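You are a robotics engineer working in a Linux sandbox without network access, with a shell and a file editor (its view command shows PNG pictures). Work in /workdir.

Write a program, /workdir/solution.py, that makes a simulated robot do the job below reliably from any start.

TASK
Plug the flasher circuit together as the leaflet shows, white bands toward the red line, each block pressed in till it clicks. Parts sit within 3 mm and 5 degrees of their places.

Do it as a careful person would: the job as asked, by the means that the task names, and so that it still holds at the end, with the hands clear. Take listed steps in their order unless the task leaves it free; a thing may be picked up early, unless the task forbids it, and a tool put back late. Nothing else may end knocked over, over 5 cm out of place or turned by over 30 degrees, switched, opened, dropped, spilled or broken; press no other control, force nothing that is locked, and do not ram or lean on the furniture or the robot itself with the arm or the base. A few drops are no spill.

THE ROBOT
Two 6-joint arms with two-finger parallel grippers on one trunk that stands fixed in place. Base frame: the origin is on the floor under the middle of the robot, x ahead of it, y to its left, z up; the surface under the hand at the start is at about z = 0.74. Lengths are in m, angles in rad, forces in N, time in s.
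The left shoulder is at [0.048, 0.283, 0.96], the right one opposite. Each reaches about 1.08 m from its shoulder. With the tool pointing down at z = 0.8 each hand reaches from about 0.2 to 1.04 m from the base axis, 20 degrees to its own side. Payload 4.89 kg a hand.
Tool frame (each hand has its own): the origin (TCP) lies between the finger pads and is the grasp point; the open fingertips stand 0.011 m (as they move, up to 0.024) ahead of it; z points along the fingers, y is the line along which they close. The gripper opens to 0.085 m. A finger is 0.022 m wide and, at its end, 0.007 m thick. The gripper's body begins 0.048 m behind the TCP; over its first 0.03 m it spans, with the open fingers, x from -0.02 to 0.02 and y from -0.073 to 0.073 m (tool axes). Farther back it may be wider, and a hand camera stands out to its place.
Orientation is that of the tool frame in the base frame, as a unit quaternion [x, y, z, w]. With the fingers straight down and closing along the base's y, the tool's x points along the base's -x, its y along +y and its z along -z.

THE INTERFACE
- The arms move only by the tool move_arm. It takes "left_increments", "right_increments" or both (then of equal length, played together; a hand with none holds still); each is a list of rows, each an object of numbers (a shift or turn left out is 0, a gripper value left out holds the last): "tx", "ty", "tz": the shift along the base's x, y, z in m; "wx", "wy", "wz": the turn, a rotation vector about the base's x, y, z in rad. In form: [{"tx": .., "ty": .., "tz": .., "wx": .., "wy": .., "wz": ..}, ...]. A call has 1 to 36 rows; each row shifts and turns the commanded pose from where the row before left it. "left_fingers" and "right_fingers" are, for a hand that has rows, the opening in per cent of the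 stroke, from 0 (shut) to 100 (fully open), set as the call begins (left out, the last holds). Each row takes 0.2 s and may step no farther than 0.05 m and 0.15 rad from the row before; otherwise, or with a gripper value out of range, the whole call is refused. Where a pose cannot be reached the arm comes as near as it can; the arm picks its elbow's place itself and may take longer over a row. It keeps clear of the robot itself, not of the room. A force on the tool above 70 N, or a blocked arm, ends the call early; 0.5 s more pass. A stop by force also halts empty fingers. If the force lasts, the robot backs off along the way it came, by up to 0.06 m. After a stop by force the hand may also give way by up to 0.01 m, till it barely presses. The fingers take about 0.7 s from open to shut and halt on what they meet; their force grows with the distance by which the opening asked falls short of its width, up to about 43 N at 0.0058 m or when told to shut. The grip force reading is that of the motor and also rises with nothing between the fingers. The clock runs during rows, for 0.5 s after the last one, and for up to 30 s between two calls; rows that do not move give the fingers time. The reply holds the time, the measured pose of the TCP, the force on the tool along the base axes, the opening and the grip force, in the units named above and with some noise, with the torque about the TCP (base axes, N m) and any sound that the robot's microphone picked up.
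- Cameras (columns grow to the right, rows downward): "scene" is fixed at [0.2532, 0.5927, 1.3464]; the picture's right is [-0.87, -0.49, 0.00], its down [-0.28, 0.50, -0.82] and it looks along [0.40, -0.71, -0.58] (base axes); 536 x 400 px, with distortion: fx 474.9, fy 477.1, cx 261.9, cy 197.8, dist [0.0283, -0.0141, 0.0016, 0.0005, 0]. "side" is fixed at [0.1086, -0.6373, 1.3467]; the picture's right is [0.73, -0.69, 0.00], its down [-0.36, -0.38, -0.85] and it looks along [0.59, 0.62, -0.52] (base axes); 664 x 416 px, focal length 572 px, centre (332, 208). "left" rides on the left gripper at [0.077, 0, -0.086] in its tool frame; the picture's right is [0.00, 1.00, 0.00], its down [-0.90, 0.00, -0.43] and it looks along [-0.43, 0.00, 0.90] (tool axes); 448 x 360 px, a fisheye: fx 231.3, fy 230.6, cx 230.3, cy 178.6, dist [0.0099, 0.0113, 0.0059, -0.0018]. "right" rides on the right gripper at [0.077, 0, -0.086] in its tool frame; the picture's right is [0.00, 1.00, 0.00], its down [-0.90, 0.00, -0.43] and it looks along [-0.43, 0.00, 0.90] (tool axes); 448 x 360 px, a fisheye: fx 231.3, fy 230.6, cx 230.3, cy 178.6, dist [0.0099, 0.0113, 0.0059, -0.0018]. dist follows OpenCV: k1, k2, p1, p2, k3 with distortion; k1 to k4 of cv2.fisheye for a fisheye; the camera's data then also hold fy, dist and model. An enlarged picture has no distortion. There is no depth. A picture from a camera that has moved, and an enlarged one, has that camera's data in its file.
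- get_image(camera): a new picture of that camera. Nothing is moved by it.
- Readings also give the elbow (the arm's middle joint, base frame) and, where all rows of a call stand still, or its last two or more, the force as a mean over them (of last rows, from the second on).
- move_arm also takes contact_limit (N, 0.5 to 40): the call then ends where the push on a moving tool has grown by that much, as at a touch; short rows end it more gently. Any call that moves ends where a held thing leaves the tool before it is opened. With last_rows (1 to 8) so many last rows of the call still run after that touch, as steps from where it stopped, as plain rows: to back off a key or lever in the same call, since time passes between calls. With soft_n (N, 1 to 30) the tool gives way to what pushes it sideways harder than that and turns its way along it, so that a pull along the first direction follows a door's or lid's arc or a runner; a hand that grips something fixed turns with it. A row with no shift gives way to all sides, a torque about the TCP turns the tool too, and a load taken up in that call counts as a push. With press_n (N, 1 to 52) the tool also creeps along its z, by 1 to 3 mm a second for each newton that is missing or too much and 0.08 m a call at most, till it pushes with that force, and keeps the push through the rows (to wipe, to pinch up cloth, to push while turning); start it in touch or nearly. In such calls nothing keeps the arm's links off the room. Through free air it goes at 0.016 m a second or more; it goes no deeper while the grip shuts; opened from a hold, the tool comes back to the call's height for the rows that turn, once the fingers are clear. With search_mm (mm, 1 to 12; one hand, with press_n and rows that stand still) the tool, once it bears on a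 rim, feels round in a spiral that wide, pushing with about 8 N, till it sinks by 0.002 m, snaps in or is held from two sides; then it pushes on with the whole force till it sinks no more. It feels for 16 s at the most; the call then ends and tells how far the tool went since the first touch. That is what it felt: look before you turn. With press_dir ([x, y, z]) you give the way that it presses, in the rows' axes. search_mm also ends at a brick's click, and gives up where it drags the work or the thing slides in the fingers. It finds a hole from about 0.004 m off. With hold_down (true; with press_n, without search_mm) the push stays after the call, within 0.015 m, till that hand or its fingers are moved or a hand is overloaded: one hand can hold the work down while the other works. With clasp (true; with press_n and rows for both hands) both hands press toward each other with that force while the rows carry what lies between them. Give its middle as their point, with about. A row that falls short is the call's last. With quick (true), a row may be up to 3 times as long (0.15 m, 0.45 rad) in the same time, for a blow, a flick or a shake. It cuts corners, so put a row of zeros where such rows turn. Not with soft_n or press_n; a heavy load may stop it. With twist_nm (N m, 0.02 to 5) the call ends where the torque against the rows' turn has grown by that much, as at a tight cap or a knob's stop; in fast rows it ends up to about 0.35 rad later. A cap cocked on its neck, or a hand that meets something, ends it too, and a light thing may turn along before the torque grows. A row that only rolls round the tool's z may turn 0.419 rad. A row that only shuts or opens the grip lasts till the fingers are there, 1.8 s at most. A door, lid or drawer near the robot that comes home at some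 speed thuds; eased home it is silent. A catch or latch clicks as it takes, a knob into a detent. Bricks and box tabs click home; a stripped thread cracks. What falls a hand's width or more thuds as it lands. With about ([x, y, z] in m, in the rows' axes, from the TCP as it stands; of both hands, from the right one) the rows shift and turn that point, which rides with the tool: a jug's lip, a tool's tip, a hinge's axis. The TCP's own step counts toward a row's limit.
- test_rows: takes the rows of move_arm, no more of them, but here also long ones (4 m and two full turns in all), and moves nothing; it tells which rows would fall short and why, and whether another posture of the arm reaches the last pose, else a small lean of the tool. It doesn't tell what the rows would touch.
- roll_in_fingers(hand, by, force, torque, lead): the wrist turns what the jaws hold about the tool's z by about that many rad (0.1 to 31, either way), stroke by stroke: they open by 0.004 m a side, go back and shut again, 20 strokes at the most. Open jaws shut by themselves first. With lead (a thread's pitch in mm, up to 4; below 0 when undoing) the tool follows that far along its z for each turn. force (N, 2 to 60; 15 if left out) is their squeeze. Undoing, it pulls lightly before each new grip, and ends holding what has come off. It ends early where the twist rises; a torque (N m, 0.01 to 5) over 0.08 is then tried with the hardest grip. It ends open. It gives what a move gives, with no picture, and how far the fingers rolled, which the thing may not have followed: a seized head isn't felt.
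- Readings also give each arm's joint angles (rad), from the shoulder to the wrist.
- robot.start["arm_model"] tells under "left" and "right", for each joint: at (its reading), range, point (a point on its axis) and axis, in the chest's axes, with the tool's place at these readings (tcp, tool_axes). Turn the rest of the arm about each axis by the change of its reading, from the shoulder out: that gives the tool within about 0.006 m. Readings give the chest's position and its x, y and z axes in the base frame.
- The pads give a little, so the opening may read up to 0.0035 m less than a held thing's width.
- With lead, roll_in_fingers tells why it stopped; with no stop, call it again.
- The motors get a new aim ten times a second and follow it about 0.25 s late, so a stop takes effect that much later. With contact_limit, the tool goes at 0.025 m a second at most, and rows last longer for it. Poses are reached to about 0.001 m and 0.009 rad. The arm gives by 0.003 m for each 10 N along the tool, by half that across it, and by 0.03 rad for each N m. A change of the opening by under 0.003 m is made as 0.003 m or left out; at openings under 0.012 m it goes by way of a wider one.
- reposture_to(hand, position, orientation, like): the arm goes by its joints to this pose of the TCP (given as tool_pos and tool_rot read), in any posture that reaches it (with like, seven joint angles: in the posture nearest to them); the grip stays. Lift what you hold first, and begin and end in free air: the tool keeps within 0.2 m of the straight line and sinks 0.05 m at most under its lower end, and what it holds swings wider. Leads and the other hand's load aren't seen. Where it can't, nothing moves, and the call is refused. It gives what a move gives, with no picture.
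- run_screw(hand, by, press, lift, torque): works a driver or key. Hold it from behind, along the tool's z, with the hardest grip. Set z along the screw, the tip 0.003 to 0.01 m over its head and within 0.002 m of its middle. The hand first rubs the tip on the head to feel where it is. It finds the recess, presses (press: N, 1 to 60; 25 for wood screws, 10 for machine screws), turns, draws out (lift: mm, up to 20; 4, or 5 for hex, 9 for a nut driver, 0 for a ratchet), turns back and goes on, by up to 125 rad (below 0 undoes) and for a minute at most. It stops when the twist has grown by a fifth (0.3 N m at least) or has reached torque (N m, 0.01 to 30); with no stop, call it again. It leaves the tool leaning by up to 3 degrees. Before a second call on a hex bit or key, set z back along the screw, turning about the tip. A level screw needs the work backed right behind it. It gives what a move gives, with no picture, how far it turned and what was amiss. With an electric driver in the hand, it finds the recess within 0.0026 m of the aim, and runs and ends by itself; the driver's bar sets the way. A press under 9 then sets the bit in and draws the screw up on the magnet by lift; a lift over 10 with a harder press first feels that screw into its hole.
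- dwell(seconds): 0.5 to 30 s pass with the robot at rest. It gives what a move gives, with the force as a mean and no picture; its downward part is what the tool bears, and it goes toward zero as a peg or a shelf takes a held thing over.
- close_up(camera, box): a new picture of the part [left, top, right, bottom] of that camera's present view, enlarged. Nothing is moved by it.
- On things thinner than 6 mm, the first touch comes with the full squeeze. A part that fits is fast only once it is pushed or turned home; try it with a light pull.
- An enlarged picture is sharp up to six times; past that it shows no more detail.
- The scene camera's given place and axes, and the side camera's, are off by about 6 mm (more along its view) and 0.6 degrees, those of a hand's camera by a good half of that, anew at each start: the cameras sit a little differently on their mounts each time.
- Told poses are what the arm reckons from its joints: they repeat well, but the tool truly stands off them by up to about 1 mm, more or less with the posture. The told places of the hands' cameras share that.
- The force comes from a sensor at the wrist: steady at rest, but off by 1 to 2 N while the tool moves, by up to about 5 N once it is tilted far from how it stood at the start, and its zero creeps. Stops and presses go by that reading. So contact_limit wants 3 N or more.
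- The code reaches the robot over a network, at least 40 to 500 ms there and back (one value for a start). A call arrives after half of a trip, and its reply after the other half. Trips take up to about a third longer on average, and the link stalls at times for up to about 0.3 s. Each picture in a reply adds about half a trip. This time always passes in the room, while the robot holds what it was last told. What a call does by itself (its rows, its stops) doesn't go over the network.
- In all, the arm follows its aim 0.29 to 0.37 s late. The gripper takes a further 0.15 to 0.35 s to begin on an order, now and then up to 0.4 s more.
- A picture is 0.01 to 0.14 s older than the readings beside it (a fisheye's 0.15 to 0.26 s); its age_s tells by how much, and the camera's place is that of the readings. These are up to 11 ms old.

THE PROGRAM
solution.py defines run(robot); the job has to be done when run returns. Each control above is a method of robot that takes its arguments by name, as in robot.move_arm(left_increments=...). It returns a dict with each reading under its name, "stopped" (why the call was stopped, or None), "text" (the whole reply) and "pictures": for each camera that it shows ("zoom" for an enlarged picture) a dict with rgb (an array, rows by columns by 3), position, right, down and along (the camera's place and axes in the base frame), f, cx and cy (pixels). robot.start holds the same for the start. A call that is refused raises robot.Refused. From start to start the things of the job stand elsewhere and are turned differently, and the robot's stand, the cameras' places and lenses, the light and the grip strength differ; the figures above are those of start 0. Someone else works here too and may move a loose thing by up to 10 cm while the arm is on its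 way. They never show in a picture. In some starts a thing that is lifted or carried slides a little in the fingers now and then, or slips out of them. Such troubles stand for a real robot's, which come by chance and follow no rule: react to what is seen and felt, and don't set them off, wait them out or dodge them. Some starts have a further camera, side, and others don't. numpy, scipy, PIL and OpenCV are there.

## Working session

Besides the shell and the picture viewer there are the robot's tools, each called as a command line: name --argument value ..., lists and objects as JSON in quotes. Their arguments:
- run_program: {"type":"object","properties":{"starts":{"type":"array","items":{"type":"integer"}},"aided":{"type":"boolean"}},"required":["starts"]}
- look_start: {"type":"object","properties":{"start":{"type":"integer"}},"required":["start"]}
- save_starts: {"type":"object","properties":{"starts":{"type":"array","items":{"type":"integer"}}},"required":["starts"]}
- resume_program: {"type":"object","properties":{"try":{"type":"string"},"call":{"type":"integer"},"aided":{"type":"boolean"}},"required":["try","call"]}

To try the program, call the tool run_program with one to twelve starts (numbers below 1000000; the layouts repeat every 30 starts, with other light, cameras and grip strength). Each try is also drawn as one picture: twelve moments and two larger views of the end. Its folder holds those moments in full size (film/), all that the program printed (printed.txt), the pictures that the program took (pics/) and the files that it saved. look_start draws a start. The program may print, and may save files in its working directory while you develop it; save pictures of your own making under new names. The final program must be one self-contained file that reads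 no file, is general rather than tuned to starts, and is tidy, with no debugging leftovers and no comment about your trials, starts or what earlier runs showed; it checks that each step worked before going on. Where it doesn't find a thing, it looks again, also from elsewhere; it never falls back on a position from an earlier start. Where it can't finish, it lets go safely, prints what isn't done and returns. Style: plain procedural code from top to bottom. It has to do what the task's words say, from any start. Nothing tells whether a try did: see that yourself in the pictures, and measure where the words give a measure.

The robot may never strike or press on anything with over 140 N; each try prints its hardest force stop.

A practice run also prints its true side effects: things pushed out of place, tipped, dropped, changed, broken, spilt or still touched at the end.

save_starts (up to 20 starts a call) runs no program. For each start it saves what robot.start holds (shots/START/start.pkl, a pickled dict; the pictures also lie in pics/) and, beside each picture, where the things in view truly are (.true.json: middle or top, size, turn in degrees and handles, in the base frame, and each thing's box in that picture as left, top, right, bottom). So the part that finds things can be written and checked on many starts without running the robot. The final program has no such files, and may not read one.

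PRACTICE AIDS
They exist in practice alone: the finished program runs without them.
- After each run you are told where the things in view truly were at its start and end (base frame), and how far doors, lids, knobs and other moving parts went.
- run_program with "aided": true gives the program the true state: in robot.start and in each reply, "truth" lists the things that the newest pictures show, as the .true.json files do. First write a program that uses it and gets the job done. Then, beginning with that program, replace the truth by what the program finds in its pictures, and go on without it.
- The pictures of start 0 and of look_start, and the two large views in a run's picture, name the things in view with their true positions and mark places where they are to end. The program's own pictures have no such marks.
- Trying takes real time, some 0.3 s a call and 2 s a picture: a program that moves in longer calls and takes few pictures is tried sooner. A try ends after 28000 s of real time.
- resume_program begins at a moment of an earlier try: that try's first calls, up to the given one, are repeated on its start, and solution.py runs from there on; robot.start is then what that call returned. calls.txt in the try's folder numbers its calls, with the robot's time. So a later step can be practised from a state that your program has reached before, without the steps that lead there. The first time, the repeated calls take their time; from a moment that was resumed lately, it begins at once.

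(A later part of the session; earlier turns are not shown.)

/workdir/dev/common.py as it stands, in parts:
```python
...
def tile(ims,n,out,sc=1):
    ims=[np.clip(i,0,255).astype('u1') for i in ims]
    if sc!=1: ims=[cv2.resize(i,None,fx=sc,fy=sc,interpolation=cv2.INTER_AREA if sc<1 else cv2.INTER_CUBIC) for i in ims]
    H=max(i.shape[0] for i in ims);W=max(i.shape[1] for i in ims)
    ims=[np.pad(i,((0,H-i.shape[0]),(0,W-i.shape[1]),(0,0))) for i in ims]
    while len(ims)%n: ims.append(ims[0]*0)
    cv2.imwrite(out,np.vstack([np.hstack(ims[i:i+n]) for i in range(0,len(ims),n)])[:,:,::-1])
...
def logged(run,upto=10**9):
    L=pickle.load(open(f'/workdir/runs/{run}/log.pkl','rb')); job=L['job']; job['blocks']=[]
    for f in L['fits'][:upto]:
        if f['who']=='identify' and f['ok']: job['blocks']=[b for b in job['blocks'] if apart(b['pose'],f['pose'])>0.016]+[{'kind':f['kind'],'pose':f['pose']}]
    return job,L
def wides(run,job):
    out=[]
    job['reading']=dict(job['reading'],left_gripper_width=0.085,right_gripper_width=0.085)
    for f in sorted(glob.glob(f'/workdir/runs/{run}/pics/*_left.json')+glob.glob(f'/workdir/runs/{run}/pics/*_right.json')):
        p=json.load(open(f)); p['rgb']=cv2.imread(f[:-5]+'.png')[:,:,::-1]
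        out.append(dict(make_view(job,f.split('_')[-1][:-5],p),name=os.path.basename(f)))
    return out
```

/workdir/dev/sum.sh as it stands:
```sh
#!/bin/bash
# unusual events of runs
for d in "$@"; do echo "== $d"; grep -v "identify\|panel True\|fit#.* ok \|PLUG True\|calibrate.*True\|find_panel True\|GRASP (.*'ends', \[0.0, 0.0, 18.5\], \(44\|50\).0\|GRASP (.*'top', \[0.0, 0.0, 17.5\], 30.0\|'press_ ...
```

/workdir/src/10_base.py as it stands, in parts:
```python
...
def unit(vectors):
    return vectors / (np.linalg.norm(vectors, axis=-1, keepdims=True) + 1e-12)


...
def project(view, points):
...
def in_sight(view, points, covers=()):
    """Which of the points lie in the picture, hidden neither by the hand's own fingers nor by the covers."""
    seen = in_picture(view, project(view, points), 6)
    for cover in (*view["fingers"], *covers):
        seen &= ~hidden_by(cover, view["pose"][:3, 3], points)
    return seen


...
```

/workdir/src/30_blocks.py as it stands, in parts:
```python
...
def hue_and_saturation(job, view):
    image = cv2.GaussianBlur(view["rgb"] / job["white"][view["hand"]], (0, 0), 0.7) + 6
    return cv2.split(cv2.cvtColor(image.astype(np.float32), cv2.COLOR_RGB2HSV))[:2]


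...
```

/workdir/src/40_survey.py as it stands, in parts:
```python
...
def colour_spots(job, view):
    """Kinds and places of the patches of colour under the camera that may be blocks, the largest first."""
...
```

```bash
cd /workdir; for s in 60 72 89; do W=170 dev/sum.sh runs/018_start$s | grep -v "contact_limit': 8.0}\|search_mm.*snap\|'contact_limit': 3.0\|press_n': 5.0" | grep -v "fit#.*examine" | head -70; done
```

```text
== runs/018_start60
[76 136] survey 2 12 0.446 ('821.0, -96.0, 740.0', 2.0)
[95 189] DROPPED any blue [570.0, 57.0, 798.0]
[163 307] DROPPED block blue [578.0, -153.0, 769.0]
[171 317] DOUBT blue [436.0, -220.0, 755.0] 0
[177 327] DOUBT blue [437.0, 260.0, 755.0] 0
[182 334] DOUBT blue [440.0, 112.0, 755.0] 0
[211 373] survey 2 12 0.446 ('821.0, -97.0, 740.0', 2.0)
[262 476]  fit#46 free yellow right NO [26.08, 10.18, 0.4, 0.45, 0.91] [53.0, 31.0] [597.0, -131.0, 748.0] up [-0.11, 0.95, -0.29] sh 0.40 [0, 0]
[263 476] INSPECT None yellow [591.4, -148.2, 769.2]
[288 557] DROPPED any yellow [700.0, 58.0, 772.0]
[360 683] DROPPED edge yellow [568.0, -68.0, 752.0]
[430 805] DROPPED edge lamp [577.0, 32.0, 751.0]
[440 818] GRASP None
[440 818] DRAG [-17.8, 0.1, 0.0] [0.0, 0.0, -1.0]
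[519 967]   move right {'right_fingers': 49.411764705882355} [0.592, -0.1079, 0.8699] [-0.3, 1.7, -0.5] 0.042 heard thud None
[520 970] DROPPED edge lamp [592.0, -108.0, 751.0]
[529 984] GRASP ('lamp', 'right', 'odd', [3.0, 0.0, 18.5], 25.0)
[543 1017] PUT_DOWN None [0.0281, 0.0281] [[0.3, -0.7, -0.5], [3.0, -0.9, -0.3]]
[612 1138] DROPPED edge capacitor [621.0, -314.0, 749.0]
[622 1152] GRASP ('capacitor', 'right', 'odd', [3.0, 0.0, 18.5], 30.0)
[636 1214] PUT_DOWN None [0.0461, 0.0281] [[-0.3, -0.6, -0.9], [2.9, -0.2, -0.3]]
[669 1263] survey 2 6 0.445 ('821.0, -97.0, 740.0', 2.0)
[736 1386] DROPPED any capacitor [698.0, 80.0, 779.0]
[746 1400] GRASP None
[746 1400] DRAG [-11.6, -22.9, 0.0] [0.0, 0.0, -1.0]
[760 1432] GRASP None
[760 1432] DRAG [-6.2, -12.4, 0.0] [0.0, 0.0, -1.0]
[774 1460] GRASP None
[774 1460] DRAG [-2.7, -5.4, 0.0] [0.0, 0.0, -1.0]
[788 1489] GRASP ('capacitor', 'left', 'ends', [0.0, 0.0, 18.5], 39.0)
[847 1600] DROPPED edge transistor [570.0, 39.0, 752.0]
[916 1744] DROPPED edge transistor [611.0, -165.0, 749.0]
== runs/018_start72
[74 133] survey 2 12 0.446 ('819.0, -8.0, 740.0', -3.0)
[93 188] DROPPED any blue [665.0, 75.0, 766.0]
[165 308] DROPPED block blue [600.0, -232.0, 769.0]
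[175 323] GRASP ('blue', 'right', 'ends', [3.0, 0.0, 18.5], 44.0)
[242 440] DROPPED edge yellow [593.0, 383.0, 749.0]
[272 482] survey 2 9 0.447 ('817.0, -9.0, 740.0', -3.0)
[315 559] survey 2 9 0.447 ('819.0, -9.0, 740.0', -3.0)
[361 648] survey 2 9 0.447 ('817.0, -9.0, 740.0', -3.0)
[431 772] survey 2 8 0.447 ('817.0, -9.0, 740.0', -3.0)
[473 846] survey 2 8 0.447 ('820.0, -5.0, 740.0', -3.0)
[520 934] survey 2 8 0.447 ('817.0, -9.0, 740.0', -3.0)
[520 934] FILL False yellow
[527 962] GRASP None
[527 962] DRAG [-29.6, 0.1, 0.0] [0.0, 0.0, -1.0]
[553 1051] DROPPED block lamp [723.0, 158.0, 776.0]
[584 1094] survey 2 8 0.447 ('817.0, -9.0, 740.0', -3.0)
[639 1229] GRASP ('lamp', 'right', 'ends', [0.0, 0.0, 18.5], 39.0)
[652 1285] DROPPED edge lamp [703.0, -74.0, 752.0]
[662 1301] GRASP None
[662 1301] DRAG [-76.4, -7.3, 0.0] [0.0, 0.0, -1.0]
[676 1336] GRASP ('lamp', 'right', 'odd', [-3.0, 0.0, 18.5], 25.0)
[690 1394] PUT_DOWN None [0.0459, 0.0276] [[0.0, -0.3, 0.3], [-0.1, -1.2, -1.1]]
[760 1518] DROPPED edge capacitor [699.0, 189.0, 752.0]
[770 1532] GRASP ('capacitor', 'left', 'odd', [3.0, 0.0, 18.5], 44.0)
[784 1596] PUT_DOWN None [0.0417, 0.0276] [[-0.2, 0.4, -0.7], [-0.7, -0.5, -0.5]]
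[857 1721] DROPPED any capacitor [557.0, 32.0, 798.0]
[932 1858] DROPPED edge transistor [607.0, 200.0, 752.0]
[942 1880] GRASP None
[942 1880] DRAG [-80.7, 0.3, 0.0] [0.0, 0.0, -1.0]
[956 1921] GRASP ('transistor', 'left', 'odd', [0.0, 0.0, 18.5], 30.0)
[970 1954] PUT_DOWN None [0.0276, 0.0279] [[0.0, -1.5, 0.4], [-0.8, -1.5, -0.4]]
[1037 2102] DROPPED any transistor [563.0, -13.0, 796.0]
== runs/018_start89
[70 148] survey 2 12 0.394 ('774.0, -29.0, 741.0', 0.0)
[94 220] DROPPED block blue [575.0, -331.0, 769.0]
[126 275] survey 2 12 0.394 ('774.0, -29.0, 741.0', 0.0)
[198 437] DROPPED block blue [613.0, 355.0, 749.0]
[215 472]   move left {'contact_limit': 5.0} [0.6189, 0.353, 0.7919] [-1.5, 0.4, 2.2] 0.03 heard None stopped in row 3 (left hand): the force on the tool changed by as mu
[216 477] CLOSE_ON False [0.03, 0.0456] [[-0.8, 1.0, -0.2], [0.5, 0.1, -0.3]]
[216 477] PICK_UP False [0.03, 0.0456] [[-0.8, 1.0, -0.2], [0.5, 0.1, -0.3]]
[233 544]   move left {} [0.6009, 0.2647, 0.8709] [-0.4, 1.3, 0.6] 0.0 heard None stopped in row 5 (left hand): the held thing left the tool; the commanded pose is now th
[233 546]   TRAVEL False left [545.4, 3.1, 857.0] [600.9, 264.7, 870.9]
[233 546] HAND_OVER False [0.0, 0.0456] [[-0.4, 1.3, 0.6], [0.4, 0.0, -0.7]]
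[304 687] DROPPED any yellow [505.0, 64.0, 787.0]
[373 826] DROPPED any yellow [512.0, -103.0, 789.0]
[383 845]  fit#63 free yellow left NO [32.08, 15.9, 0.42, 0.6, 0.9] [47.0, 40.0] [600.0, 506.0, 736.0] up [-0.96, 0.04, 0.26] sh 0.21 [0, 0]
[383 845] DOUBT yellow [585.0, 499.0, 756.0] 0
[411 921] survey 2 9 0.394 ('776.0, -28.0, 741.0', 0.0)
[416 940] GRASP ('yellow', 'right', 'odd', [0.0, 0.0, 18.5], 30.0)
[430 977] PUT_DOWN None [0.0456, 0.0276] [[-0.5, 0.7, 0.6], [-1.2, -0.4, 0.1]]
[468 1054]   move right {} [0.6391, -0.0663, 0.8712] [0.3, 0.2, -0.8] 0.0 heard None stopped in row 16 (right hand): the held thing left the tool; the commanded pose is n
[468 1058]   TRAVEL False right [638.2, -66.1, 829.6] [639.1, -66.3, 871.2]
[468 1058] LINE_UP False [0.0456, 0.0] [[-1.1, -0.5, 0.7], [0.3, 0.2, -0.8]]
[468 1058] PLUG False ['R2', 'R3', 'R4']
[536 1194]   move right {'right_fingers': 49.411764705882355} [0.4895, -0.2787, 0.8675] [0.9, 0.5, -0.2] 0.0416 heard thud None
[537 1198] DROPPED any lamp [489.0, -278.0, 811.0]
[547 1214] GRASP None
[547 1214] DRAG False [0.0, 0.0, -1.0]
[554 1260] GRASP ('lamp', 'left', 'odd', [0.0, 0.0, 23.0], 44.0)
[568 1326] PUT_DOWN None [0.042, 0.0452] [[-1.0, 0.0, 1.0], [0.3, 0.7, -0.5]]
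[623 1434] GRASP None
[623 1434] DRAG False [0.0, 0.0, -1.0]
[628 1477] GRASP None
[628 1477] DRAG False [0.0, 0.0, -1.0]
[633 1520] GRASP None
[633 1520] DRAG False [0.0, 0.0, -1.0]
[638 1564] GRASP None
[638 1564] DRAG False [0.0, 0.0, -1.0]
[643 1608] GRASP None
[643 1608] DRAG False [0.0, 0.0, -1.0]
[648 1653] GRASP None
[648 1653] DRAG [-25.7, -0.4, 0.0] [0.0, 0.0, -1.0]
[662 1716] DRAG [-41.4, -0.6, 0.0] [0.0, 0.0, -1.0]
[689 1810] DROPPED any lamp [507.0, -108.0, 783.0]
[761 1964] DROPPED edge capacitor [608.0, -111.0, 752.0]
[771 1982] GRASP ('capacitor', 'right', 'ends', [-3.0, 0.0, 18.5], 39.0)
[840 2137] DROPPED edge capacitor [573.0, 124.0, 749.0]
[851 2158] DOUBT capacitor [573.0, 117.0, 756.0] 1
[856 2196] GRASP ('capacitor', 'left', 'ends', [3.0, 0.0, 18.5], 39.0)
[920 2366]   move right {'right_fingers': 0.0} [0.5507, -0.3212, 0.8518] [0.4, -0.2, -1.9] 0.0 heard thud None
[920 2368] DROPPED block transistor [551.0, -321.0, 769.0]
[951 2421] survey 2 3 0.394 ('776.0, -31.0, 741.0', 0.0)
[994 2501] survey 2 3 0.394 ('776.0, -31.0, 741.0', 0.0)
[1004 2537]  fit#176 free transistor left NO [12.31, 29.35, 0.24, 0.57, 0.07] [37.0, 35.0] [696.0, 478.0, 747.0] up [-0.61, 0.53, 0.59] sh 0.13 [0, 0]
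[1004 2537] DOUBT transistor [694.0, 492.0, 756.0] 1
[1046 2640] survey 2 3 0.394 ('774.0, -27.0, 741.0', 0.0)
[1056 2675]  fit#183 free transistor left NO [28.11, 22.29, 0.19, 0.6, 0.07] [47.0, 41.0] [696.0, 477.0, 748.0] up [-0.69, 0.5, 0.52] sh 0.13 [0, 0]
[1056 2675] DOUBT transistor [723.0, 493.0, 756.0] 1
[1065 2723]  fit#186 free transistor left NO [27.99, 23.27, 0.2, 0.53, 0.42] [45.0, 38.0] [690.0, 478.0, 748.0] up [-0.41, 0.77, 0.5] sh 0.10 [0, 0]
[1065 2723] DOUBT transistor [689.0, 493.0, 756.0] 1
[1139 2897] survey 2 2 0.399 ('775.0, -30.0, 741.0', 0.0)
[1184 2981] survey 2 2 0.395 ('777.0, -30.0, 741.0', 0.0)
[1194 3016] DOUBT transistor [717.0, 494.0, 756.0] 0
[1203 3034]  fit#204 free transistor left NO [27.08, 19.87, 0.17, 0.56, 0.64] [44.0, 39.0] [686.0, 479.0, 753.0] up [-0.48, 0.71, 0.51] sh 0.17 [0, 0]
[1203 3034] DOUBT transistor [691.0, 492.0, 756.0] 0
[1245 3132] survey 2 2 0.395 ('775.0, -26.0, 741.0', 0.0)
[1255 3167] DOUBT transistor [725.0, 495.0, 756.0] 0
[1264 3185]  fit#211 free transistor left NO [22.8, 25.74, 0.22, 0.45, -1.0] [60.0, 34.0] [701.0, 475.0, 731.0] up [-0.03, -0.15, 0.99] sh 0.22 [0, 0]
[1264 3185] DOUBT transistor [695.0, 493.0, 756.0] 0
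[1264 3185] FILL False transistor
```

```bash
cd /workdir && W=150 dev/sum.sh runs/018_start73 | grep -v "contact_limit': 8.0}\|search_mm.*snap\|'contact_limit': 3.0\|press_n': 5.0" | grep -v "fit#.*examine\|DOUBT\|free" | head -48; grep "blue" runs/018_start73/trace.txt | head -40 | cut -c1-170 | tail -22;  echo; awk -F'[][ ]' '$2>240 && $2<365' runs/018_start72/trace.txt | grep yellow | cut -c1-150
```

```text
== runs/018_start73
[71 157] survey 2 11 0.397 ('764.0, 47.0, 740.0', 3.0)
[77 182] GRASP None
[77 182] DRAG [13.6, -11.5, 0.0] [0.0, 0.0, -1.0]
[91 217] GRASP None
[91 217] DRAG [12.7, -5.6, 0.0] [0.0, 0.0, -1.0]
[118 283] DROPPED block blue [506.0, -277.0, 749.0]
[128 300] GRASP None
[128 300] DRAG [-15.9, -83.1, 0.0] [0.0, 0.0, -1.0]
[192 433] INSPECT None blue [689.8, 248.7, 748.9]
[197 474] GRASP ('blue', 'left', 'odd', [-3.0, 0.0, 18.5], 44.0)
[210 507] DROPPED edge blue [536.0, 321.0, 749.0]
[253 584] survey 2 10 0.396 ('763.0, 47.0, 740.0', 3.0)
[259 606] GRASP None
[259 606] DRAG [-49.2, 0.1, 0.0] [0.0, 0.0, -1.0]
[274 677] INSPECT None blue [489.0, 324.6, 764.9]
[279 718] GRASP None
[279 718] DRAG False [0.0, 0.0, -1.0]
[284 764] GRASP None
[284 764] DRAG False [0.0, 0.0, -1.0]
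[289 810] GRASP None
[289 810] DRAG False [0.0, 0.0, -1.0]
[294 857] GRASP None
[294 857] DRAG False [0.0, 0.0, -1.0]
[299 904] GRASP None
[299 904] DRAG False [0.0, 0.0, -1.0]
[304 951] GRASP None
[304 951] DRAG False [0.0, 0.0, -1.0]
[309 997] GRASP None
[309 997] DRAG False [0.0, 0.0, -1.0]
[314 1042] GRASP None
[314 1042] DRAG False [0.0, 0.0, -1.0]
[319 1087] GRASP None
[319 1087] DRAG False [0.0, 0.0, -1.0]
[324 1133] GRASP None
[324 1133] DRAG False [0.0, 0.0, -1.0]
[329 1180] GRASP None
[329 1180] DRAG False [0.0, 0.0, -1.0]
[334 1224] GRASP None
[334 1224] DRAG False [0.0, 0.0, -1.0]
[339 1271] GRASP None
[339 1271] DRAG [-61.0, 0.1, 0.0] [0.0, 0.0, -1.0]
[353 1339] INSPECT None blue [460.4, 331.9, 757.4]
[381 1415] survey 2 10 0.396 ('763.0, 47.0, 740.0', 3.0)
[387 1436] GRASP ('blue', 'left', 'ends', [0.0, 0.0, 18.5], 39.0)
[387 1436] DRAG [-41.4, 0.1, 0.0] [0.0, 0.0, -1.0]
[396 1465] FILL False blue
[419 1511] DROPPED block yellow [638.0, 303.0, 769.0]
[166 392]  fit#24 measure_held blue right ok [35.6, 31.8, 0.99, 0.88, 0.79] [36.0, 5.0] hold [-0.3, 0.9, 16.0] [-0.0, 0.1, 0.0]
[171 404]  fit#25 measure_held blue left ok [34.13, 40.7, 0.58, 0.87, -1.0] [34.0] hold [-0.3, -0.2, 16.3] [0.0, 0.1, -0.0]
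[174 407]  fit#26 measure_held blue left ok [34.67, 39.1, 0.56, 0.94, -1.0] [35.0] hold [-0.3, -0.2, 16.3] [0.0, 0.1, -0.0]
[177 409]  fit#27 measure_held blue left ok [36.19, 40.2, 0.57, 0.95, -1.0] [36.0] hold [-0.3, -0.2, 16.2] [0.0, 0.1, -0.0]
[185 424]  fit#28 is_seated blue left ok [48.72, 52.25, 0.74, 0.96, -1.0] [49.0] d [0.5, 0.5, -0.0] [0.0, -0.0, -0.8]
[190 433]  fit#29 examine blue left NO [12.87, 9.98, 0.24, 0.46, 0.58] [4.0, -2.0] [701.0, 240.0, 756.0] up [-1.0, -0.0, 0.0] sh 0.07 [0, 0]
[190 433]  fit#30 examine blue left NO [1.99, 4.13, 0.1, 0.09, 0.73] [4.0, -3.0] [704.0, 237.0, 756.0] up [-1.0, 0.0, 0.0] sh 0.10 [0, 0]
[190 433]  fit#31 free blue left NO [31.0, 14.46, 0.35, 0.83, 0.82] [31.0, 24.0] [711.0, 239.0, 742.0] up [0.97, 0.22, 0.13] sh 0.21 [0, 0]
[192 433]  fit#32 identify blue left ok [71.38, 49.91, 0.76, 0.91, 0.78] [71.0, 40.0] [717.0, 234.0, 749.0] up [-0.0, -1.0, 0.0]
[192 433] INSPECT None blue [689.8, 248.7, 748.9]
[196 474]  fit#33 examine blue left ok [54.17, 41.95, 0.7, 0.85, 0.85] [103.0, 42.0] [716.0, 234.0, 749.0] up [0.0, -1.0, 0.0] sh 0.59 [1, 1]
[197 474] GRASP ('blue', 'left', 'odd', [-3.0, 0.0, 18.5], 44.0)
[201 488]  fit#34 pick_up blue left ok [56.56, 44.06, 0.85, 0.84, 0.79] [104.0, 45.0] d [0.6, 1.6, 1.0] [-0.2, -0.2, -0.5]
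[210 507] DROPPED edge blue [536.0, 321.0, 749.0]
[220 526] DOUBT blue [388.0, -181.0, 755.0] 0
[225 534] DOUBT blue [376.0, -237.0, 755.0] 0
[229 541]  fit#35 identify blue left ok [47.77, 47.24, 0.65, 0.31, 0.97] [48.0, 34.0] [538.0, 324.0, 766.0] up [-0.0, -1.0, 0.0]
[253 584] survey ['blue', 'capacitor', 'lamp', 'lamp', 'purple', 'purple', 'transistor', 'transistor', 'yellow', 'yellow'] 2 10 0.396 ('763.0, 47.0, 740.0', 3.0)
[258 606]  fit#37 examine blue left ok [48.8, 54.21, 0.89, 0.14, 0.8] [96.0, 37.0] [538.0, 325.0, 766.0] up [0.0, -1.0, 0.0] sh 0.51 [1, 1]
[258 606]  fit#38 examine blue left ok [63.75, 43.22, 0.76, 0.82, 0.91] [96.0, 38.0] [538.0, 324.0, 766.0] up [-0.0, -1.0, 0.0] sh 0.55 [1, 1]
[258 606]  fit#39 free blue left ok [58.0, 49.66, 0.84, 0.51, 0.82] [122.0, 122.0] [538.0, 325.0, 765.0] up [0.04, 1.0, -0.0] sh 0.84 [1, 1]
[272 677]  fit#40 examine blue left NO [10.28, 10.03, 0.2, 0.46, 0.58] [7.0, -3.0] [507.0, 334.0, 756.0] up [-1.0, -0.0, -0.0] sh 0.13 [0, 0]

[242 440] DROPPED edge yellow [593.0, 383.0, 749.0]
[272 482] survey ['capacitor', 'capacitor', 'lamp', 'lamp', 'purple', 'purple', 'transistor', 'transistor', 'yellow'] 2 9 0.447 ('817.0, -9.0, 740.0',
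[315 559] survey ['capacitor', 'capacitor', 'lamp', 'lamp', 'purple', 'purple', 'transistor', 'transistor', 'yellow'] 2 9 0.447 ('819.0, -9.0, 740.0',
[361 648] survey ['capacitor', 'capacitor', 'lamp', 'lamp', 'purple', 'purple', 'transistor', 'transistor', 'yellow'] 2 9 0.447 ('817.0, -9.0, 740.0',
```

```bash
cd /workdir && awk -F'[][ ]' '$2>270 && $2<400' runs/018_start73/trace.txt | grep "fit#" | cut -c1-165 | awk 'NR<9 || NR>36'; cat > dev/t36.py <<'E'
exec(open('dev/common.py').read())
job,L=logged('018_start72'); p=np.array([0.595,0.478,0.749]); ims=[]
for v in wides('018_start72',job):
    n=int(v['name'][:3]) if v['name'][:3].isdigit() else 0
    if v['hand']=='left' and in_sight(v,p[None])[0] and unit(v['pose'][:3,3]-p)[2]>0.75:
        sp=[(k,(s*1e3).round()) for k,s in colour_spots(job,v) if k=='yellow']
        u=project(v,p).astype(int); h,s=hue_and_saturation(job,v)
        print(v['name'],unit(v['pose'][:3,3]-p)[2].round(2),sp,h[u[1],u[0]].round(),s[u[1],u[0]].round(2))
        im=v['rgb'].astype('u1').copy(); cv2.circle(im,tuple(map(int,u)),25,(255,0,255),1); ims.append(im)
tile(ims[2:8],3,'v/a.png',1)
E
python3 dev/t36.py | head -20
```

```text
[272 677]  fit#40 examine blue left NO [10.28, 10.03, 0.2, 0.46, 0.58] [7.0, -3.0] [507.0, 334.0, 756.0] up [-1.0, -0.0, -0.0] sh 0.13 [0, 0]
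[272 677]  fit#41 examine blue left NO [3.53, 8.85, 0.23, 0.41, 0.59] [5.0, 0.0] [506.0, 324.0, 756.0] up [-1.0, -0.0, -0.0] sh 0.22 [0, 0]
[272 677]  fit#42 free blue left ok [35.13, 31.46, 0.49, 0.8, 0.45] [52.0, 52.0] [516.0, 334.0, 748.0] up [-0.77, 0.63, 0.01] sh 0.28 [1, 0]
[274 677]  fit#43 identify blue left ok [56.29, 33.97, 0.44, 0.94, 0.88] [56.0, 42.0] [525.0, 332.0, 749.0] up [-0.0, -1.0, 0.0]
[278 718]  fit#44 examine blue left NO [41.56, 13.3, 0.32, 0.95, 0.69] [73.0, 65.0] [526.0, 332.0, 756.0] up [-1.0, -0.0, -0.0] sh 0.22 [0, 0]
[278 718]  fit#45 examine blue left NO [38.75, 16.78, 0.42, 0.86, 0.79] [73.0, 56.0] [527.0, 331.0, 756.0] up [-1.0, -0.0, -0.0] sh 0.31 [0, 0]
[278 718]  fit#46 free blue left ok [89.18, 65.61, 0.92, 1.0, 0.79] [184.0, 184.0] [521.0, 332.0, 756.0] up [-0.85, 0.53, -0.0] sh 0.82 [1, 1]
[283 764]  fit#47 examine blue left NO [39.94, 11.54, 0.28, 0.97, 0.68] [72.0, 69.0] [526.0, 331.0, 756.0] up [-1.0, 0.0, 0.0] sh 0.28 [0, 0]
[328 1180]  fit#76 free blue left ok [85.9, 61.6, 0.86, 1.0, 0.81] [182.0, 180.0] [521.0, 332.0, 757.0] up [-0.85, 0.53, 0.0] sh 0.82 [1, 1]
[333 1224]  fit#77 examine blue left NO [39.5, 11.65, 0.28, 0.94, 0.69] [74.0, 68.0] [526.0, 331.0, 756.0] up [-1.0, -0.0, 0.0] sh 0.28 [0, 0]
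[333 1224]  fit#78 examine blue left NO [35.41, 16.29, 0.4, 0.83, 0.73] [71.0, 71.0] [527.0, 331.0, 756.0] up [-1.0, 0.0, 0.0] sh 0.33 [0, 0]
[333 1224]  fit#79 free blue left ok [87.09, 62.46, 0.88, 1.0, 0.81] [175.0, 174.0] [521.0, 332.0, 757.0] up [0.85, -0.53, 0.01] sh 0.74 [1, 1]
[338 1271]  fit#80 examine blue left NO [40.09, 12.23, 0.3, 0.97, 0.66] [73.0, 61.0] [526.0, 331.0, 756.0] up [-1.0, -0.0, -0.0] sh 0.30 [0, 0]
[338 1271]  fit#81 examine blue left NO [36.53, 16.37, 0.41, 0.84, 0.74] [71.0, 69.0] [527.0, 331.0, 756.0] up [-1.0, -0.0, 0.0] sh 0.33 [0, 0]
[338 1271]  fit#82 free blue left ok [85.11, 60.94, 0.85, 1.0, 0.8] [174.0, 174.0] [521.0, 332.0, 757.0] up [0.86, -0.52, 0.01] sh 0.76 [1, 1]
[352 1339]  fit#83 examine blue left NO [-3.78, 8.61, 0.2, 0.2, 0.48] [-11.0, -11.0] [476.0, 339.0, 756.0] up [-1.0, -0.0, -0.0] sh 0.07 [0, 0]
[352 1339]  fit#84 examine blue left NO [3.94, 11.1, 0.2, 0.39, 0.55] [-6.0, -11.0] [476.0, 339.0, 749.0] up [0.0, -1.0, 0.0] sh 0.17 [0, 0]
[352 1339]  fit#85 free blue left ok [24.24, 21.64, 0.57, 0.39, 0.67] [38.0, 22.0] [486.0, 339.0, 740.0] up [0.96, 0.29, 0.04] sh 0.17 [1, 0]
[356 1372]  fit#86 identify blue left ok [50.32, 43.37, 0.6, 0.68, 0.82] [50.0, 18.0] [492.0, 336.0, 749.0] up [0.0, -1.0, 0.0]
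[361 1380]  fit#87 identify lamp left NO [16.53, 31.66, 0.28, 0.75, 0.3] [17.0, 8.0] [824.0, 194.0, 749.0] up [-0.0, 1.0, 0.0]
[375 1404]  fit#88 identify yellow right NO [10.3, 35.18, 0.49, 0.12, 0.47] [10.0, 6.0] [869.0, -58.0, 749.0] up [-0.0, -1.0, -0.0]
[386 1436]  fit#89 examine blue left ok [47.22, 46.74, 0.85, 0.32, 0.81] [110.0, 47.0] [493.0, 337.0, 748.0] up [-0.0, -1.0, 0.0] sh 0.70 [1, 1]
000_left.json 0.87 [] 189.0 0.13
001_left.json 0.87 [] 192.0 0.13
064_left.json 0.95 [] 188.0 0.15
069_left.json 0.89 [] 188.0 0.12
100_left.json 0.98 [] 186.0 0.14
285_left.json 0.89 [] 262.0 0.06
297_left.json 0.95 [] 50.0 0.33
299_left.json 0.89 [] 234.0 0.06
324_left.json 0.76 [] 44.0 0.07
328_left.json 0.9 [] 273.0 0.05
330_left.json 1.0 [] 53.0 0.38
372_left.json 0.85 [] 39.0 0.11
374_left.json 0.82 [] 278.0 0.06
376_left.json 0.94 [] 29.0 0.07
378_left.json 1.0 [] 53.0 0.35
464_left.json 0.95 [] 55.0 0.29
466_left.json 0.88 [] 281.0 0.05
492_left.json 0.76 [('yellow', array([735., 139., 755.]))] 40.0 0.09
496_left.json 0.9 [] 30.0 0.03
498_left.json 1.0 [] 57.0 0.37
```

View /workdir/v/a.png

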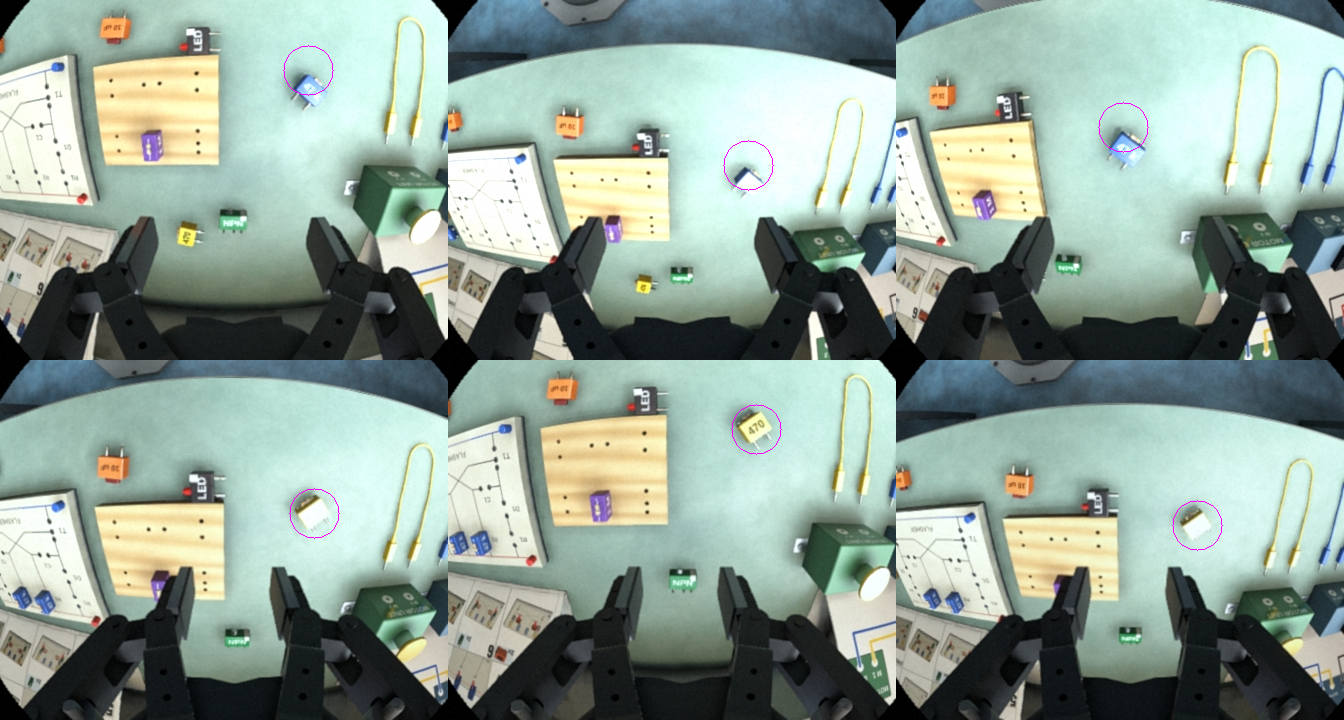

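```bash
cd /workdir && awk -F'[][ ]' '$2<135' runs/018_start73/trace.txt | grep -v "identify.* NO\|calib\|find_panel" | cut -c1-175 | tail -34; awk -F'[][ ]' '$2>615 && $2<680' runs/018_start89/trace.txt | grep "fit#" | cut -c1-165 | awk 'NR<5 || NR>14'
```

```text
[37 79]  fit#0 identify purple left ok [32.92, 43.04, 0.55, 0.83, -1.0] [33.0, 32.0] [632.0, 298.0, 769.0] up [-0.0, 0.0, 1.0]
[38 79]  fit#1 identify blue left ok [62.13, 49.12, 0.63, 0.83, 0.91] [62.0, 32.0] [690.0, 248.0, 749.0] up [-0.0, -1.0, 0.0]
[39 79]  fit#2 identify transistor left ok [61.81, 43.41, 0.45, 0.32, 0.95] [62.0, 31.0] [681.0, 342.0, 749.0] up [-0.0, -1.0, -0.0]
[42 94]  fit#3 identify yellow left ok [73.17, 51.3, 0.66, 0.99, 0.82] [73.0, 40.0] [732.0, 309.0, 749.0] up [0.0, -1.0, 0.0]
[48 105]  fit#5 identify lamp left ok [91.8, 47.36, 0.74, 1.0, 0.93] [92.0, 58.0] [577.0, 399.0, 749.0] up [-0.0, -1.0, 0.0]
[54 118]  fit#6 identify yellow right ok [62.05, 45.64, 0.88, 1.0, 0.81] [62.0, 33.0] [446.0, -83.0, 749.0] up [-0.0, -1.0, 0.0]
[57 118]  fit#9 identify lamp right ok [97.62, 56.44, 0.63, 1.0, 0.79] [98.0, 39.0] [474.0, -200.0, 749.0] up [-0.0, -1.0, 0.0]
[60 131]  fit#10 identify blue right ok [75.45, 50.37, 0.64, 0.85, 0.9] [75.0, 44.0] [693.0, -129.0, 749.0] up [-0.0, -1.0, 0.0]
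[61 131]  fit#11 identify purple right ok [36.11, 41.3, 0.57, 0.92, -1.0] [36.0, 35.0] [561.0, -232.0, 769.0] up [0.0, -0.0, 1.0]
[64 141]  fit#12 identify capacitor right ok [102.45, 58.34, 0.82, 0.98, 0.8] [102.0, 76.0] [742.0, -222.0, 749.0] up [0.0, -1.0, 0.0]
[69 150]  fit#13 identify transistor right ok [89.35, 54.11, 0.74, 1.0, 0.84] [89.0, 41.0] [520.0, -274.0, 749.0] up [0.0, -1.0, 0.0]
[71 157] survey ['blue', 'blue', 'capacitor', 'lamp', 'lamp', 'purple', 'purple', 'transistor', 'transistor', 'yellow', 'yellow'] 2 11 0.397 ('764.0, 47.0, 740.0', 3.0)
[76 182]  fit#14 examine blue left ok [49.19, 43.67, 0.73, 0.55, 0.85] [103.0, 35.0] [690.0, 249.0, 749.0] up [0.0, -1.0, 0.0] sh 0.64 [1, 1]
[77 182] GRASP None
[77 182] DRAG [13.6, -11.5, 0.0] [0.0, 0.0, -1.0]
[90 217]  fit#15 examine blue right ok [64.0, 46.42, 0.84, 0.9, 0.92] [130.0, 59.0] [693.0, -129.0, 749.0] up [-0.0, -1.0, 0.0] sh 0.71 [1, 1]
[91 217] GRASP None
[91 217] DRAG [12.7, -5.6, 0.0] [0.0, 0.0, -1.0]
[95 232]   move right {'contact_limit': 3.0} [0.694, -0.1288, 0.7817] [0.2, 0.1, 0.6] 0.0 heard None stopped in row 2 (right hand): the force on the tool changed by as much as
[96 234]   move right {'press_n': 5.0, 'press_dir': [0.0, 0.0, -1.0]} [0.706, -0.1335, 0.7819] [-0.8, 1.5, 4.4] 0.0 heard None None
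[104 251]  fit#16 examine blue right ok [63.73, 46.3, 0.84, 0.93, 0.9] [128.0, 55.0] [705.0, -134.0, 749.0] up [0.0, -1.0, -0.0] sh 0.69 [1, 1]
[105 251] GRASP ('blue', 'right', 'ends', [0.0, 0.0, 18.5], 44.0)
[109 263]  fit#17 pick_up blue right ok [67.12, 47.16, 0.65, 0.96, 0.92] [130.0, 64.0] d [0.2, -0.4, -0.0] [-0.2, -0.2, -0.3]
[118 283] DROPPED block blue [506.0, -277.0, 749.0]
[123 290]  fit#18 identify blue right ok [40.89, 30.76, 0.58, 0.69, 0.9] [41.0, 23.0] [491.0, -233.0, 749.0] up [-0.0, -1.0, -0.0]
[127 300]  fit#19 examine blue right ok [44.24, 34.69, 0.65, 0.83, 0.91] [100.0, 47.0] [490.0, -233.0, 748.0] up [-0.0, -1.0, 0.0] sh 0.65 [1, 1]
[128 300] GRASP None
[128 300] DRAG [-15.9, -83.1, 0.0] [0.0, 0.0, -1.0]
[132 314]   move right {'contact_limit': 3.0} [0.49, -0.2328, 0.7819] [0.1, 0.1, 0.0] 0.0 heard None stopped in row 2 (right hand): the force on the tool changed by as much as
[133 316]   move right {'press_n': 5.0, 'press_dir': [0.0, 0.0, -1.0]} [0.4763, -0.3157, 0.782] [-0.5, 4.1, 5.3] 0.0 heard None None
[617 1422]  fit#103 is_seated lamp right ok [99.02, 71.72, 0.76, 1.0, -1.0] [99.0, 35.0] d [-0.3, -0.5, -0.0] [-0.0, -0.1, -0.1]
[622 1434]  fit#104 examine lamp right ok [63.56, 37.9, 0.45, 1.0, 0.93] [144.0, 73.0] [513.0, -263.0, 749.0] up [0.0, 1.0, -0.0] sh 0.45 [1, 1]
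[622 1434]  fit#105 examine lamp right ok [79.63, 35.65, 0.5, 1.0, 0.95] [143.0, 73.0] [513.0, -263.0, 749.0] up [0.0, 1.0, -0.0] sh 0.45 [1, 1]
[622 1434]  fit#106 free lamp right ok [90.03, 57.36, 0.54, 1.0, 0.92] [176.0, 173.0] [513.0, -264.0, 748.0] up [-0.08, 1.0, -0.02] sh 0.54 [1, 1]
[642 1608]  fit#117 examine lamp right ok [83.08, 39.15, 0.55, 1.0, 0.95] [147.0, 48.0] [513.0, -264.0, 749.0] up [0.0, 1.0, 0.0] sh 0.45 [1, 1]
[642 1608]  fit#118 free lamp right ok [97.85, 64.1, 0.61, 1.0, 0.94] [181.0, 161.0] [514.0, -264.0, 747.0] up [-0.07, 1.0, -0.0] sh 0.53 [1, 1]
[647 1653]  fit#119 examine lamp right ok [72.22, 46.03, 0.55, 0.97, 0.88] [145.0, 76.0] [513.0, -264.0, 749.0] up [0.0, 1.0, 0.0] sh 0.45 [1, 1]
[647 1653]  fit#120 examine lamp right ok [81.4, 38.19, 0.53, 1.0, 0.94] [145.0, 47.0] [513.0, -264.0, 749.0] up [-0.0, 1.0, 0.0] sh 0.44 [1, 1]
[647 1653]  fit#121 free lamp right ok [93.94, 56.16, 0.56, 1.0, 0.94] [178.0, 156.0] [514.0, -264.0, 748.0] up [-0.05, 1.0, -0.03] sh 0.55 [1, 1]
[661 1716]  fit#122 examine lamp right ok [72.3, 45.26, 0.57, 1.0, 0.87] [154.0, 38.0] [488.0, -263.0, 749.0] up [0.0, 1.0, 0.0] sh 0.57 [1, 1]
[675 1751]  fit#123 examine lamp right ok [69.48, 42.48, 0.52, 1.0, 0.87] [147.0, 41.0] [446.0, -263.0, 749.0] up [0.0, 1.0, -0.0] sh 0.52 [1, 1]
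[675 1751]  fit#124 examine lamp right ok [79.31, 42.38, 0.59, 1.0, 0.82] [149.0, 40.0] [446.0, -263.0, 749.0] up [0.0, 1.0, 0.0] sh 0.52 [1, 1]
[675 1751]  fit#125 free lamp right ok [77.42, 33.19, 0.46, 1.0, 0.82] [155.0, 151.0] [445.0, -263.0, 751.0] up [-0.15, 0.99, -0.04] sh 0.42 [1, 1]
```

```bash
cd /workdir && cat > dev/t37.py <<'E'
import re,glob
for f in sorted(glob.glob('runs/018*/trace.txt')):
    L=[l for l in open(f) if re.search('fit#\d+ (examine|free)',l)]
    G={}
    for l in L: G.setdefault(l.split()[0],[]).append(l)
    good=[]
    for n,g in G.items():
        P=lambda l:(float(re.search(r'\] \[(-?[\d.]+)[,\]]',l).group(1)),float(re.search(r'sh ([\d.]+)',l).group(1)),re.search(r'up (\[.*?\])',l).group(1),l.strip()[-6:])
        if len(g)==1: good.append(P(g[0])[1]); continue
        a,b=P(g[0]),P(g[-1])
        if b[3]=='[1, 1]' or a[3]!='[0, 0]': print(f[9:16],n,g[0].split()[4][:4],a[0],a[1],a[3],'| free',b[0],b[1],b[2])
    print(f,len(good),sorted(good))
E
python3 dev/t37.py | awk '!s[$1 $3 $10 substr($11,1,4) substr($12,1,4)]++' | cut -c1-170
```

```text
start60 [621 capa 22.0 0.28 [0, 0] | free 153.0 0.73 [0.64, 0.11, -0.76]
runs/018_start60/trace.txt 25 [0.59, 0.63, 0.65, 0.65, 0.67, 0.69, 0.69, 0.72, 0.74, 0.74, 0.75, 0.75, 0.78, 0.78, 0.81, 0.82, 0.82, 0.82, 0.83, 0.84, 0.84, 0.87, 0.89, 0
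start72 [526 lamp 127.0 0.55 [1, 1] | free 149.0 0.55 [0.04, -1.0, 0.03]
start72 [589 lamp 36.0 0.27 [0, 0] | free 182.0 0.65 [0.05, 0.83, -0.56]
start72 [638 lamp -25.0 0.15 [0, 0] | free 146.0 0.57 [0.08, -1.0, -0.0]
start72 [675 lamp 131.0 0.53 [1, 1] | free 134.0 0.52 [1.0, -0.0, 0.03]
start72 [769 capa 44.0 0.51 [1, 1] | free 90.0 0.9 [-0.01, 0.01, -1.0]
start72 [1024 tran 152.0 0.5 [1, 1] | free 148.0 0.45 [0.01, -1.0, -0.08]
runs/018_start72/trace.txt 18 [0.56, 0.63, 0.67, 0.68, 0.68, 0.71, 0.75, 0.76, 0.8, 0.8, 0.82, 0.84, 0.85, 0.85, 0.87, 0.88, 0.89, 0.9]
start73 [258 blue 96.0 0.51 [1, 1] | free 122.0 0.84 [0.04, 1.0, -0.0]
start73 [278 blue 73.0 0.22 [0, 0] | free 184.0 0.82 [-0.85, 0.53, -0.0]
start73 [283 blue 72.0 0.28 [0, 0] | free 179.0 0.78 [0.85, -0.53, 0.01]
start73 [288 blue 72.0 0.33 [0, 0] | free 180.0 0.79 [-0.85, 0.53, -0.01]
start73 [293 blue 72.0 0.09 [1, 0] | free 184.0 0.82 [0.85, -0.53, -0.0]
start73 [298 blue 73.0 0.29 [0, 0] | free 172.0 0.71 [0.85, -0.53, 0.01]
start73 [303 blue 71.0 0.23 [1, 0] | free 185.0 0.83 [0.85, -0.53, 0.0]
start73 [308 blue 72.0 0.33 [0, 0] | free 180.0 0.79 [0.85, -0.53, 0.01]
start73 [313 blue 75.0 0.28 [0, 0] | free 183.0 0.82 [0.85, -0.53, -0.0]
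start73 [318 blue 73.0 0.28 [0, 0] | free 173.0 0.72 [0.85, -0.53, 0.01]
start73 [323 blue 70.0 0.09 [1, 0] | free 173.0 0.73 [-0.85, 0.53, 0.01]
start73 [328 blue 73.0 0.3 [0, 0] | free 182.0 0.82 [-0.85, 0.53, 0.0]
start73 [333 blue 74.0 0.28 [0, 0] | free 175.0 0.74 [0.85, -0.53, 0.01]
start73 [338 blue 73.0 0.3 [0, 0] | free 174.0 0.76 [0.86, -0.52, 0.01]
start73 [454 yell 77.0 0.34 [0, 1] | free 91.0 0.54 [0.06, 0.99, -0.11]
start73 [474 yell 81.0 0.33 [1, 0] | free 129.0 0.86 [0.36, 0.93, 0.01]
start73 [642 lamp 114.0 0.42 [1, 1] | free 143.0 0.54 [0.0, -1.0, 0.07]
start73 [648 lamp 152.0 0.49 [1, 1] | free 156.0 0.5 [0.01, -1.0, 0.07]
start73 [790 lamp 115.0 0.39 [1, 1] | free 144.0 0.5 [0.0, -1.0, 0.08]
start73 [1046 lamp 118.0 0.44 [1, 1] | free 135.0 0.59 [0.0, -1.0, 0.03]
start73 [1179 lamp 112.0 0.38 [1, 1] | free 145.0 0.61 [-0.0, -1.0, 0.04]
start73 [1438 capa 102.0 0.37 [0, 1] | free 126.0 0.92 [0.01, 1.0, -0.02]
start73 [1731 capa 115.0 0.49 [1, 1] | free 134.0 0.85 [0.08, -1.0, -0.01]
start73 [1890 tran 143.0 0.51 [1, 1] | free 142.0 0.47 [-0.0, -1.0, -0.07]
runs/018_start73/trace.txt 24 [0.59, 0.61, 0.61, 0.62, 0.63, 0.64, 0.65, 0.68, 0.68, 0.69, 0.7, 0.71, 0.72, 0.76, 0.77, 0.77, 0.78, 0.8, 0.8, 0.83, 0.83, 0.85, 0.85, 0.9]
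start89 [221 blue 63.0 0.27 [0, 0] | free 110.0 0.53 [-0.07, -1.0, 0.0]
start89 [546 lamp 147.0 0.45 [1, 1] | free 180.0 0.55 [-0.07, 1.0, -0.01]
start89 [552 lamp 158.0 0.45 [1, 1] | free 181.0 0.64 [0.09, -1.0, 0.01]
start89 [622 lamp 144.0 0.45 [1, 1] | free 176.0 0.54 [-0.08, 1.0, -0.02]
start89 [627 lamp 145.0 0.44 [1, 1] | free 177.0 0.49 [-0.09, 1.0, 0.0]
start89 [632 lamp 141.0 0.43 [1, 1] | free 181.0 0.57 [-0.08, 1.0, -0.01]
start89 [637 lamp 147.0 0.45 [1, 1] | free 180.0 0.53 [-0.08, 1.0, -0.0]
start89 [642 lamp 148.0 0.46 [1, 1] | free 181.0 0.53 [-0.07, 1.0, -0.0]
start89 [647 lamp 145.0 0.45 [1, 1] | free 178.0 0.55 [-0.05, 1.0, -0.03]
start89 [675 lamp 147.0 0.52 [1, 1] | free 155.0 0.42 [-0.15, 0.99, -0.04]
start89 [851 capa 67.0 0.28 [0, 0] | free 162.0 0.88 [-0.13, -0.86, 0.49]
start89 [855 capa 58.0 0.25 [0, 0] | free 177.0 0.88 [0.13, 0.86, 0.49]
runs/018_start89/trace.txt 20 [0.56, 0.56, 0.57, 0.62, 0.64, 0.67, 0.7, 0.72, 0.74, 0.77, 0.77, 0.78, 0.79, 0.79, 0.82, 0.82, 0.83, 0.85, 0.89, 0.9]/workdir/dev/t37.py:3: SyntaxWarning: invalid escape sequence '\d'
  L=[l for l in open(f) if re.search('fit#\d+ (examine|free)',l)]
```

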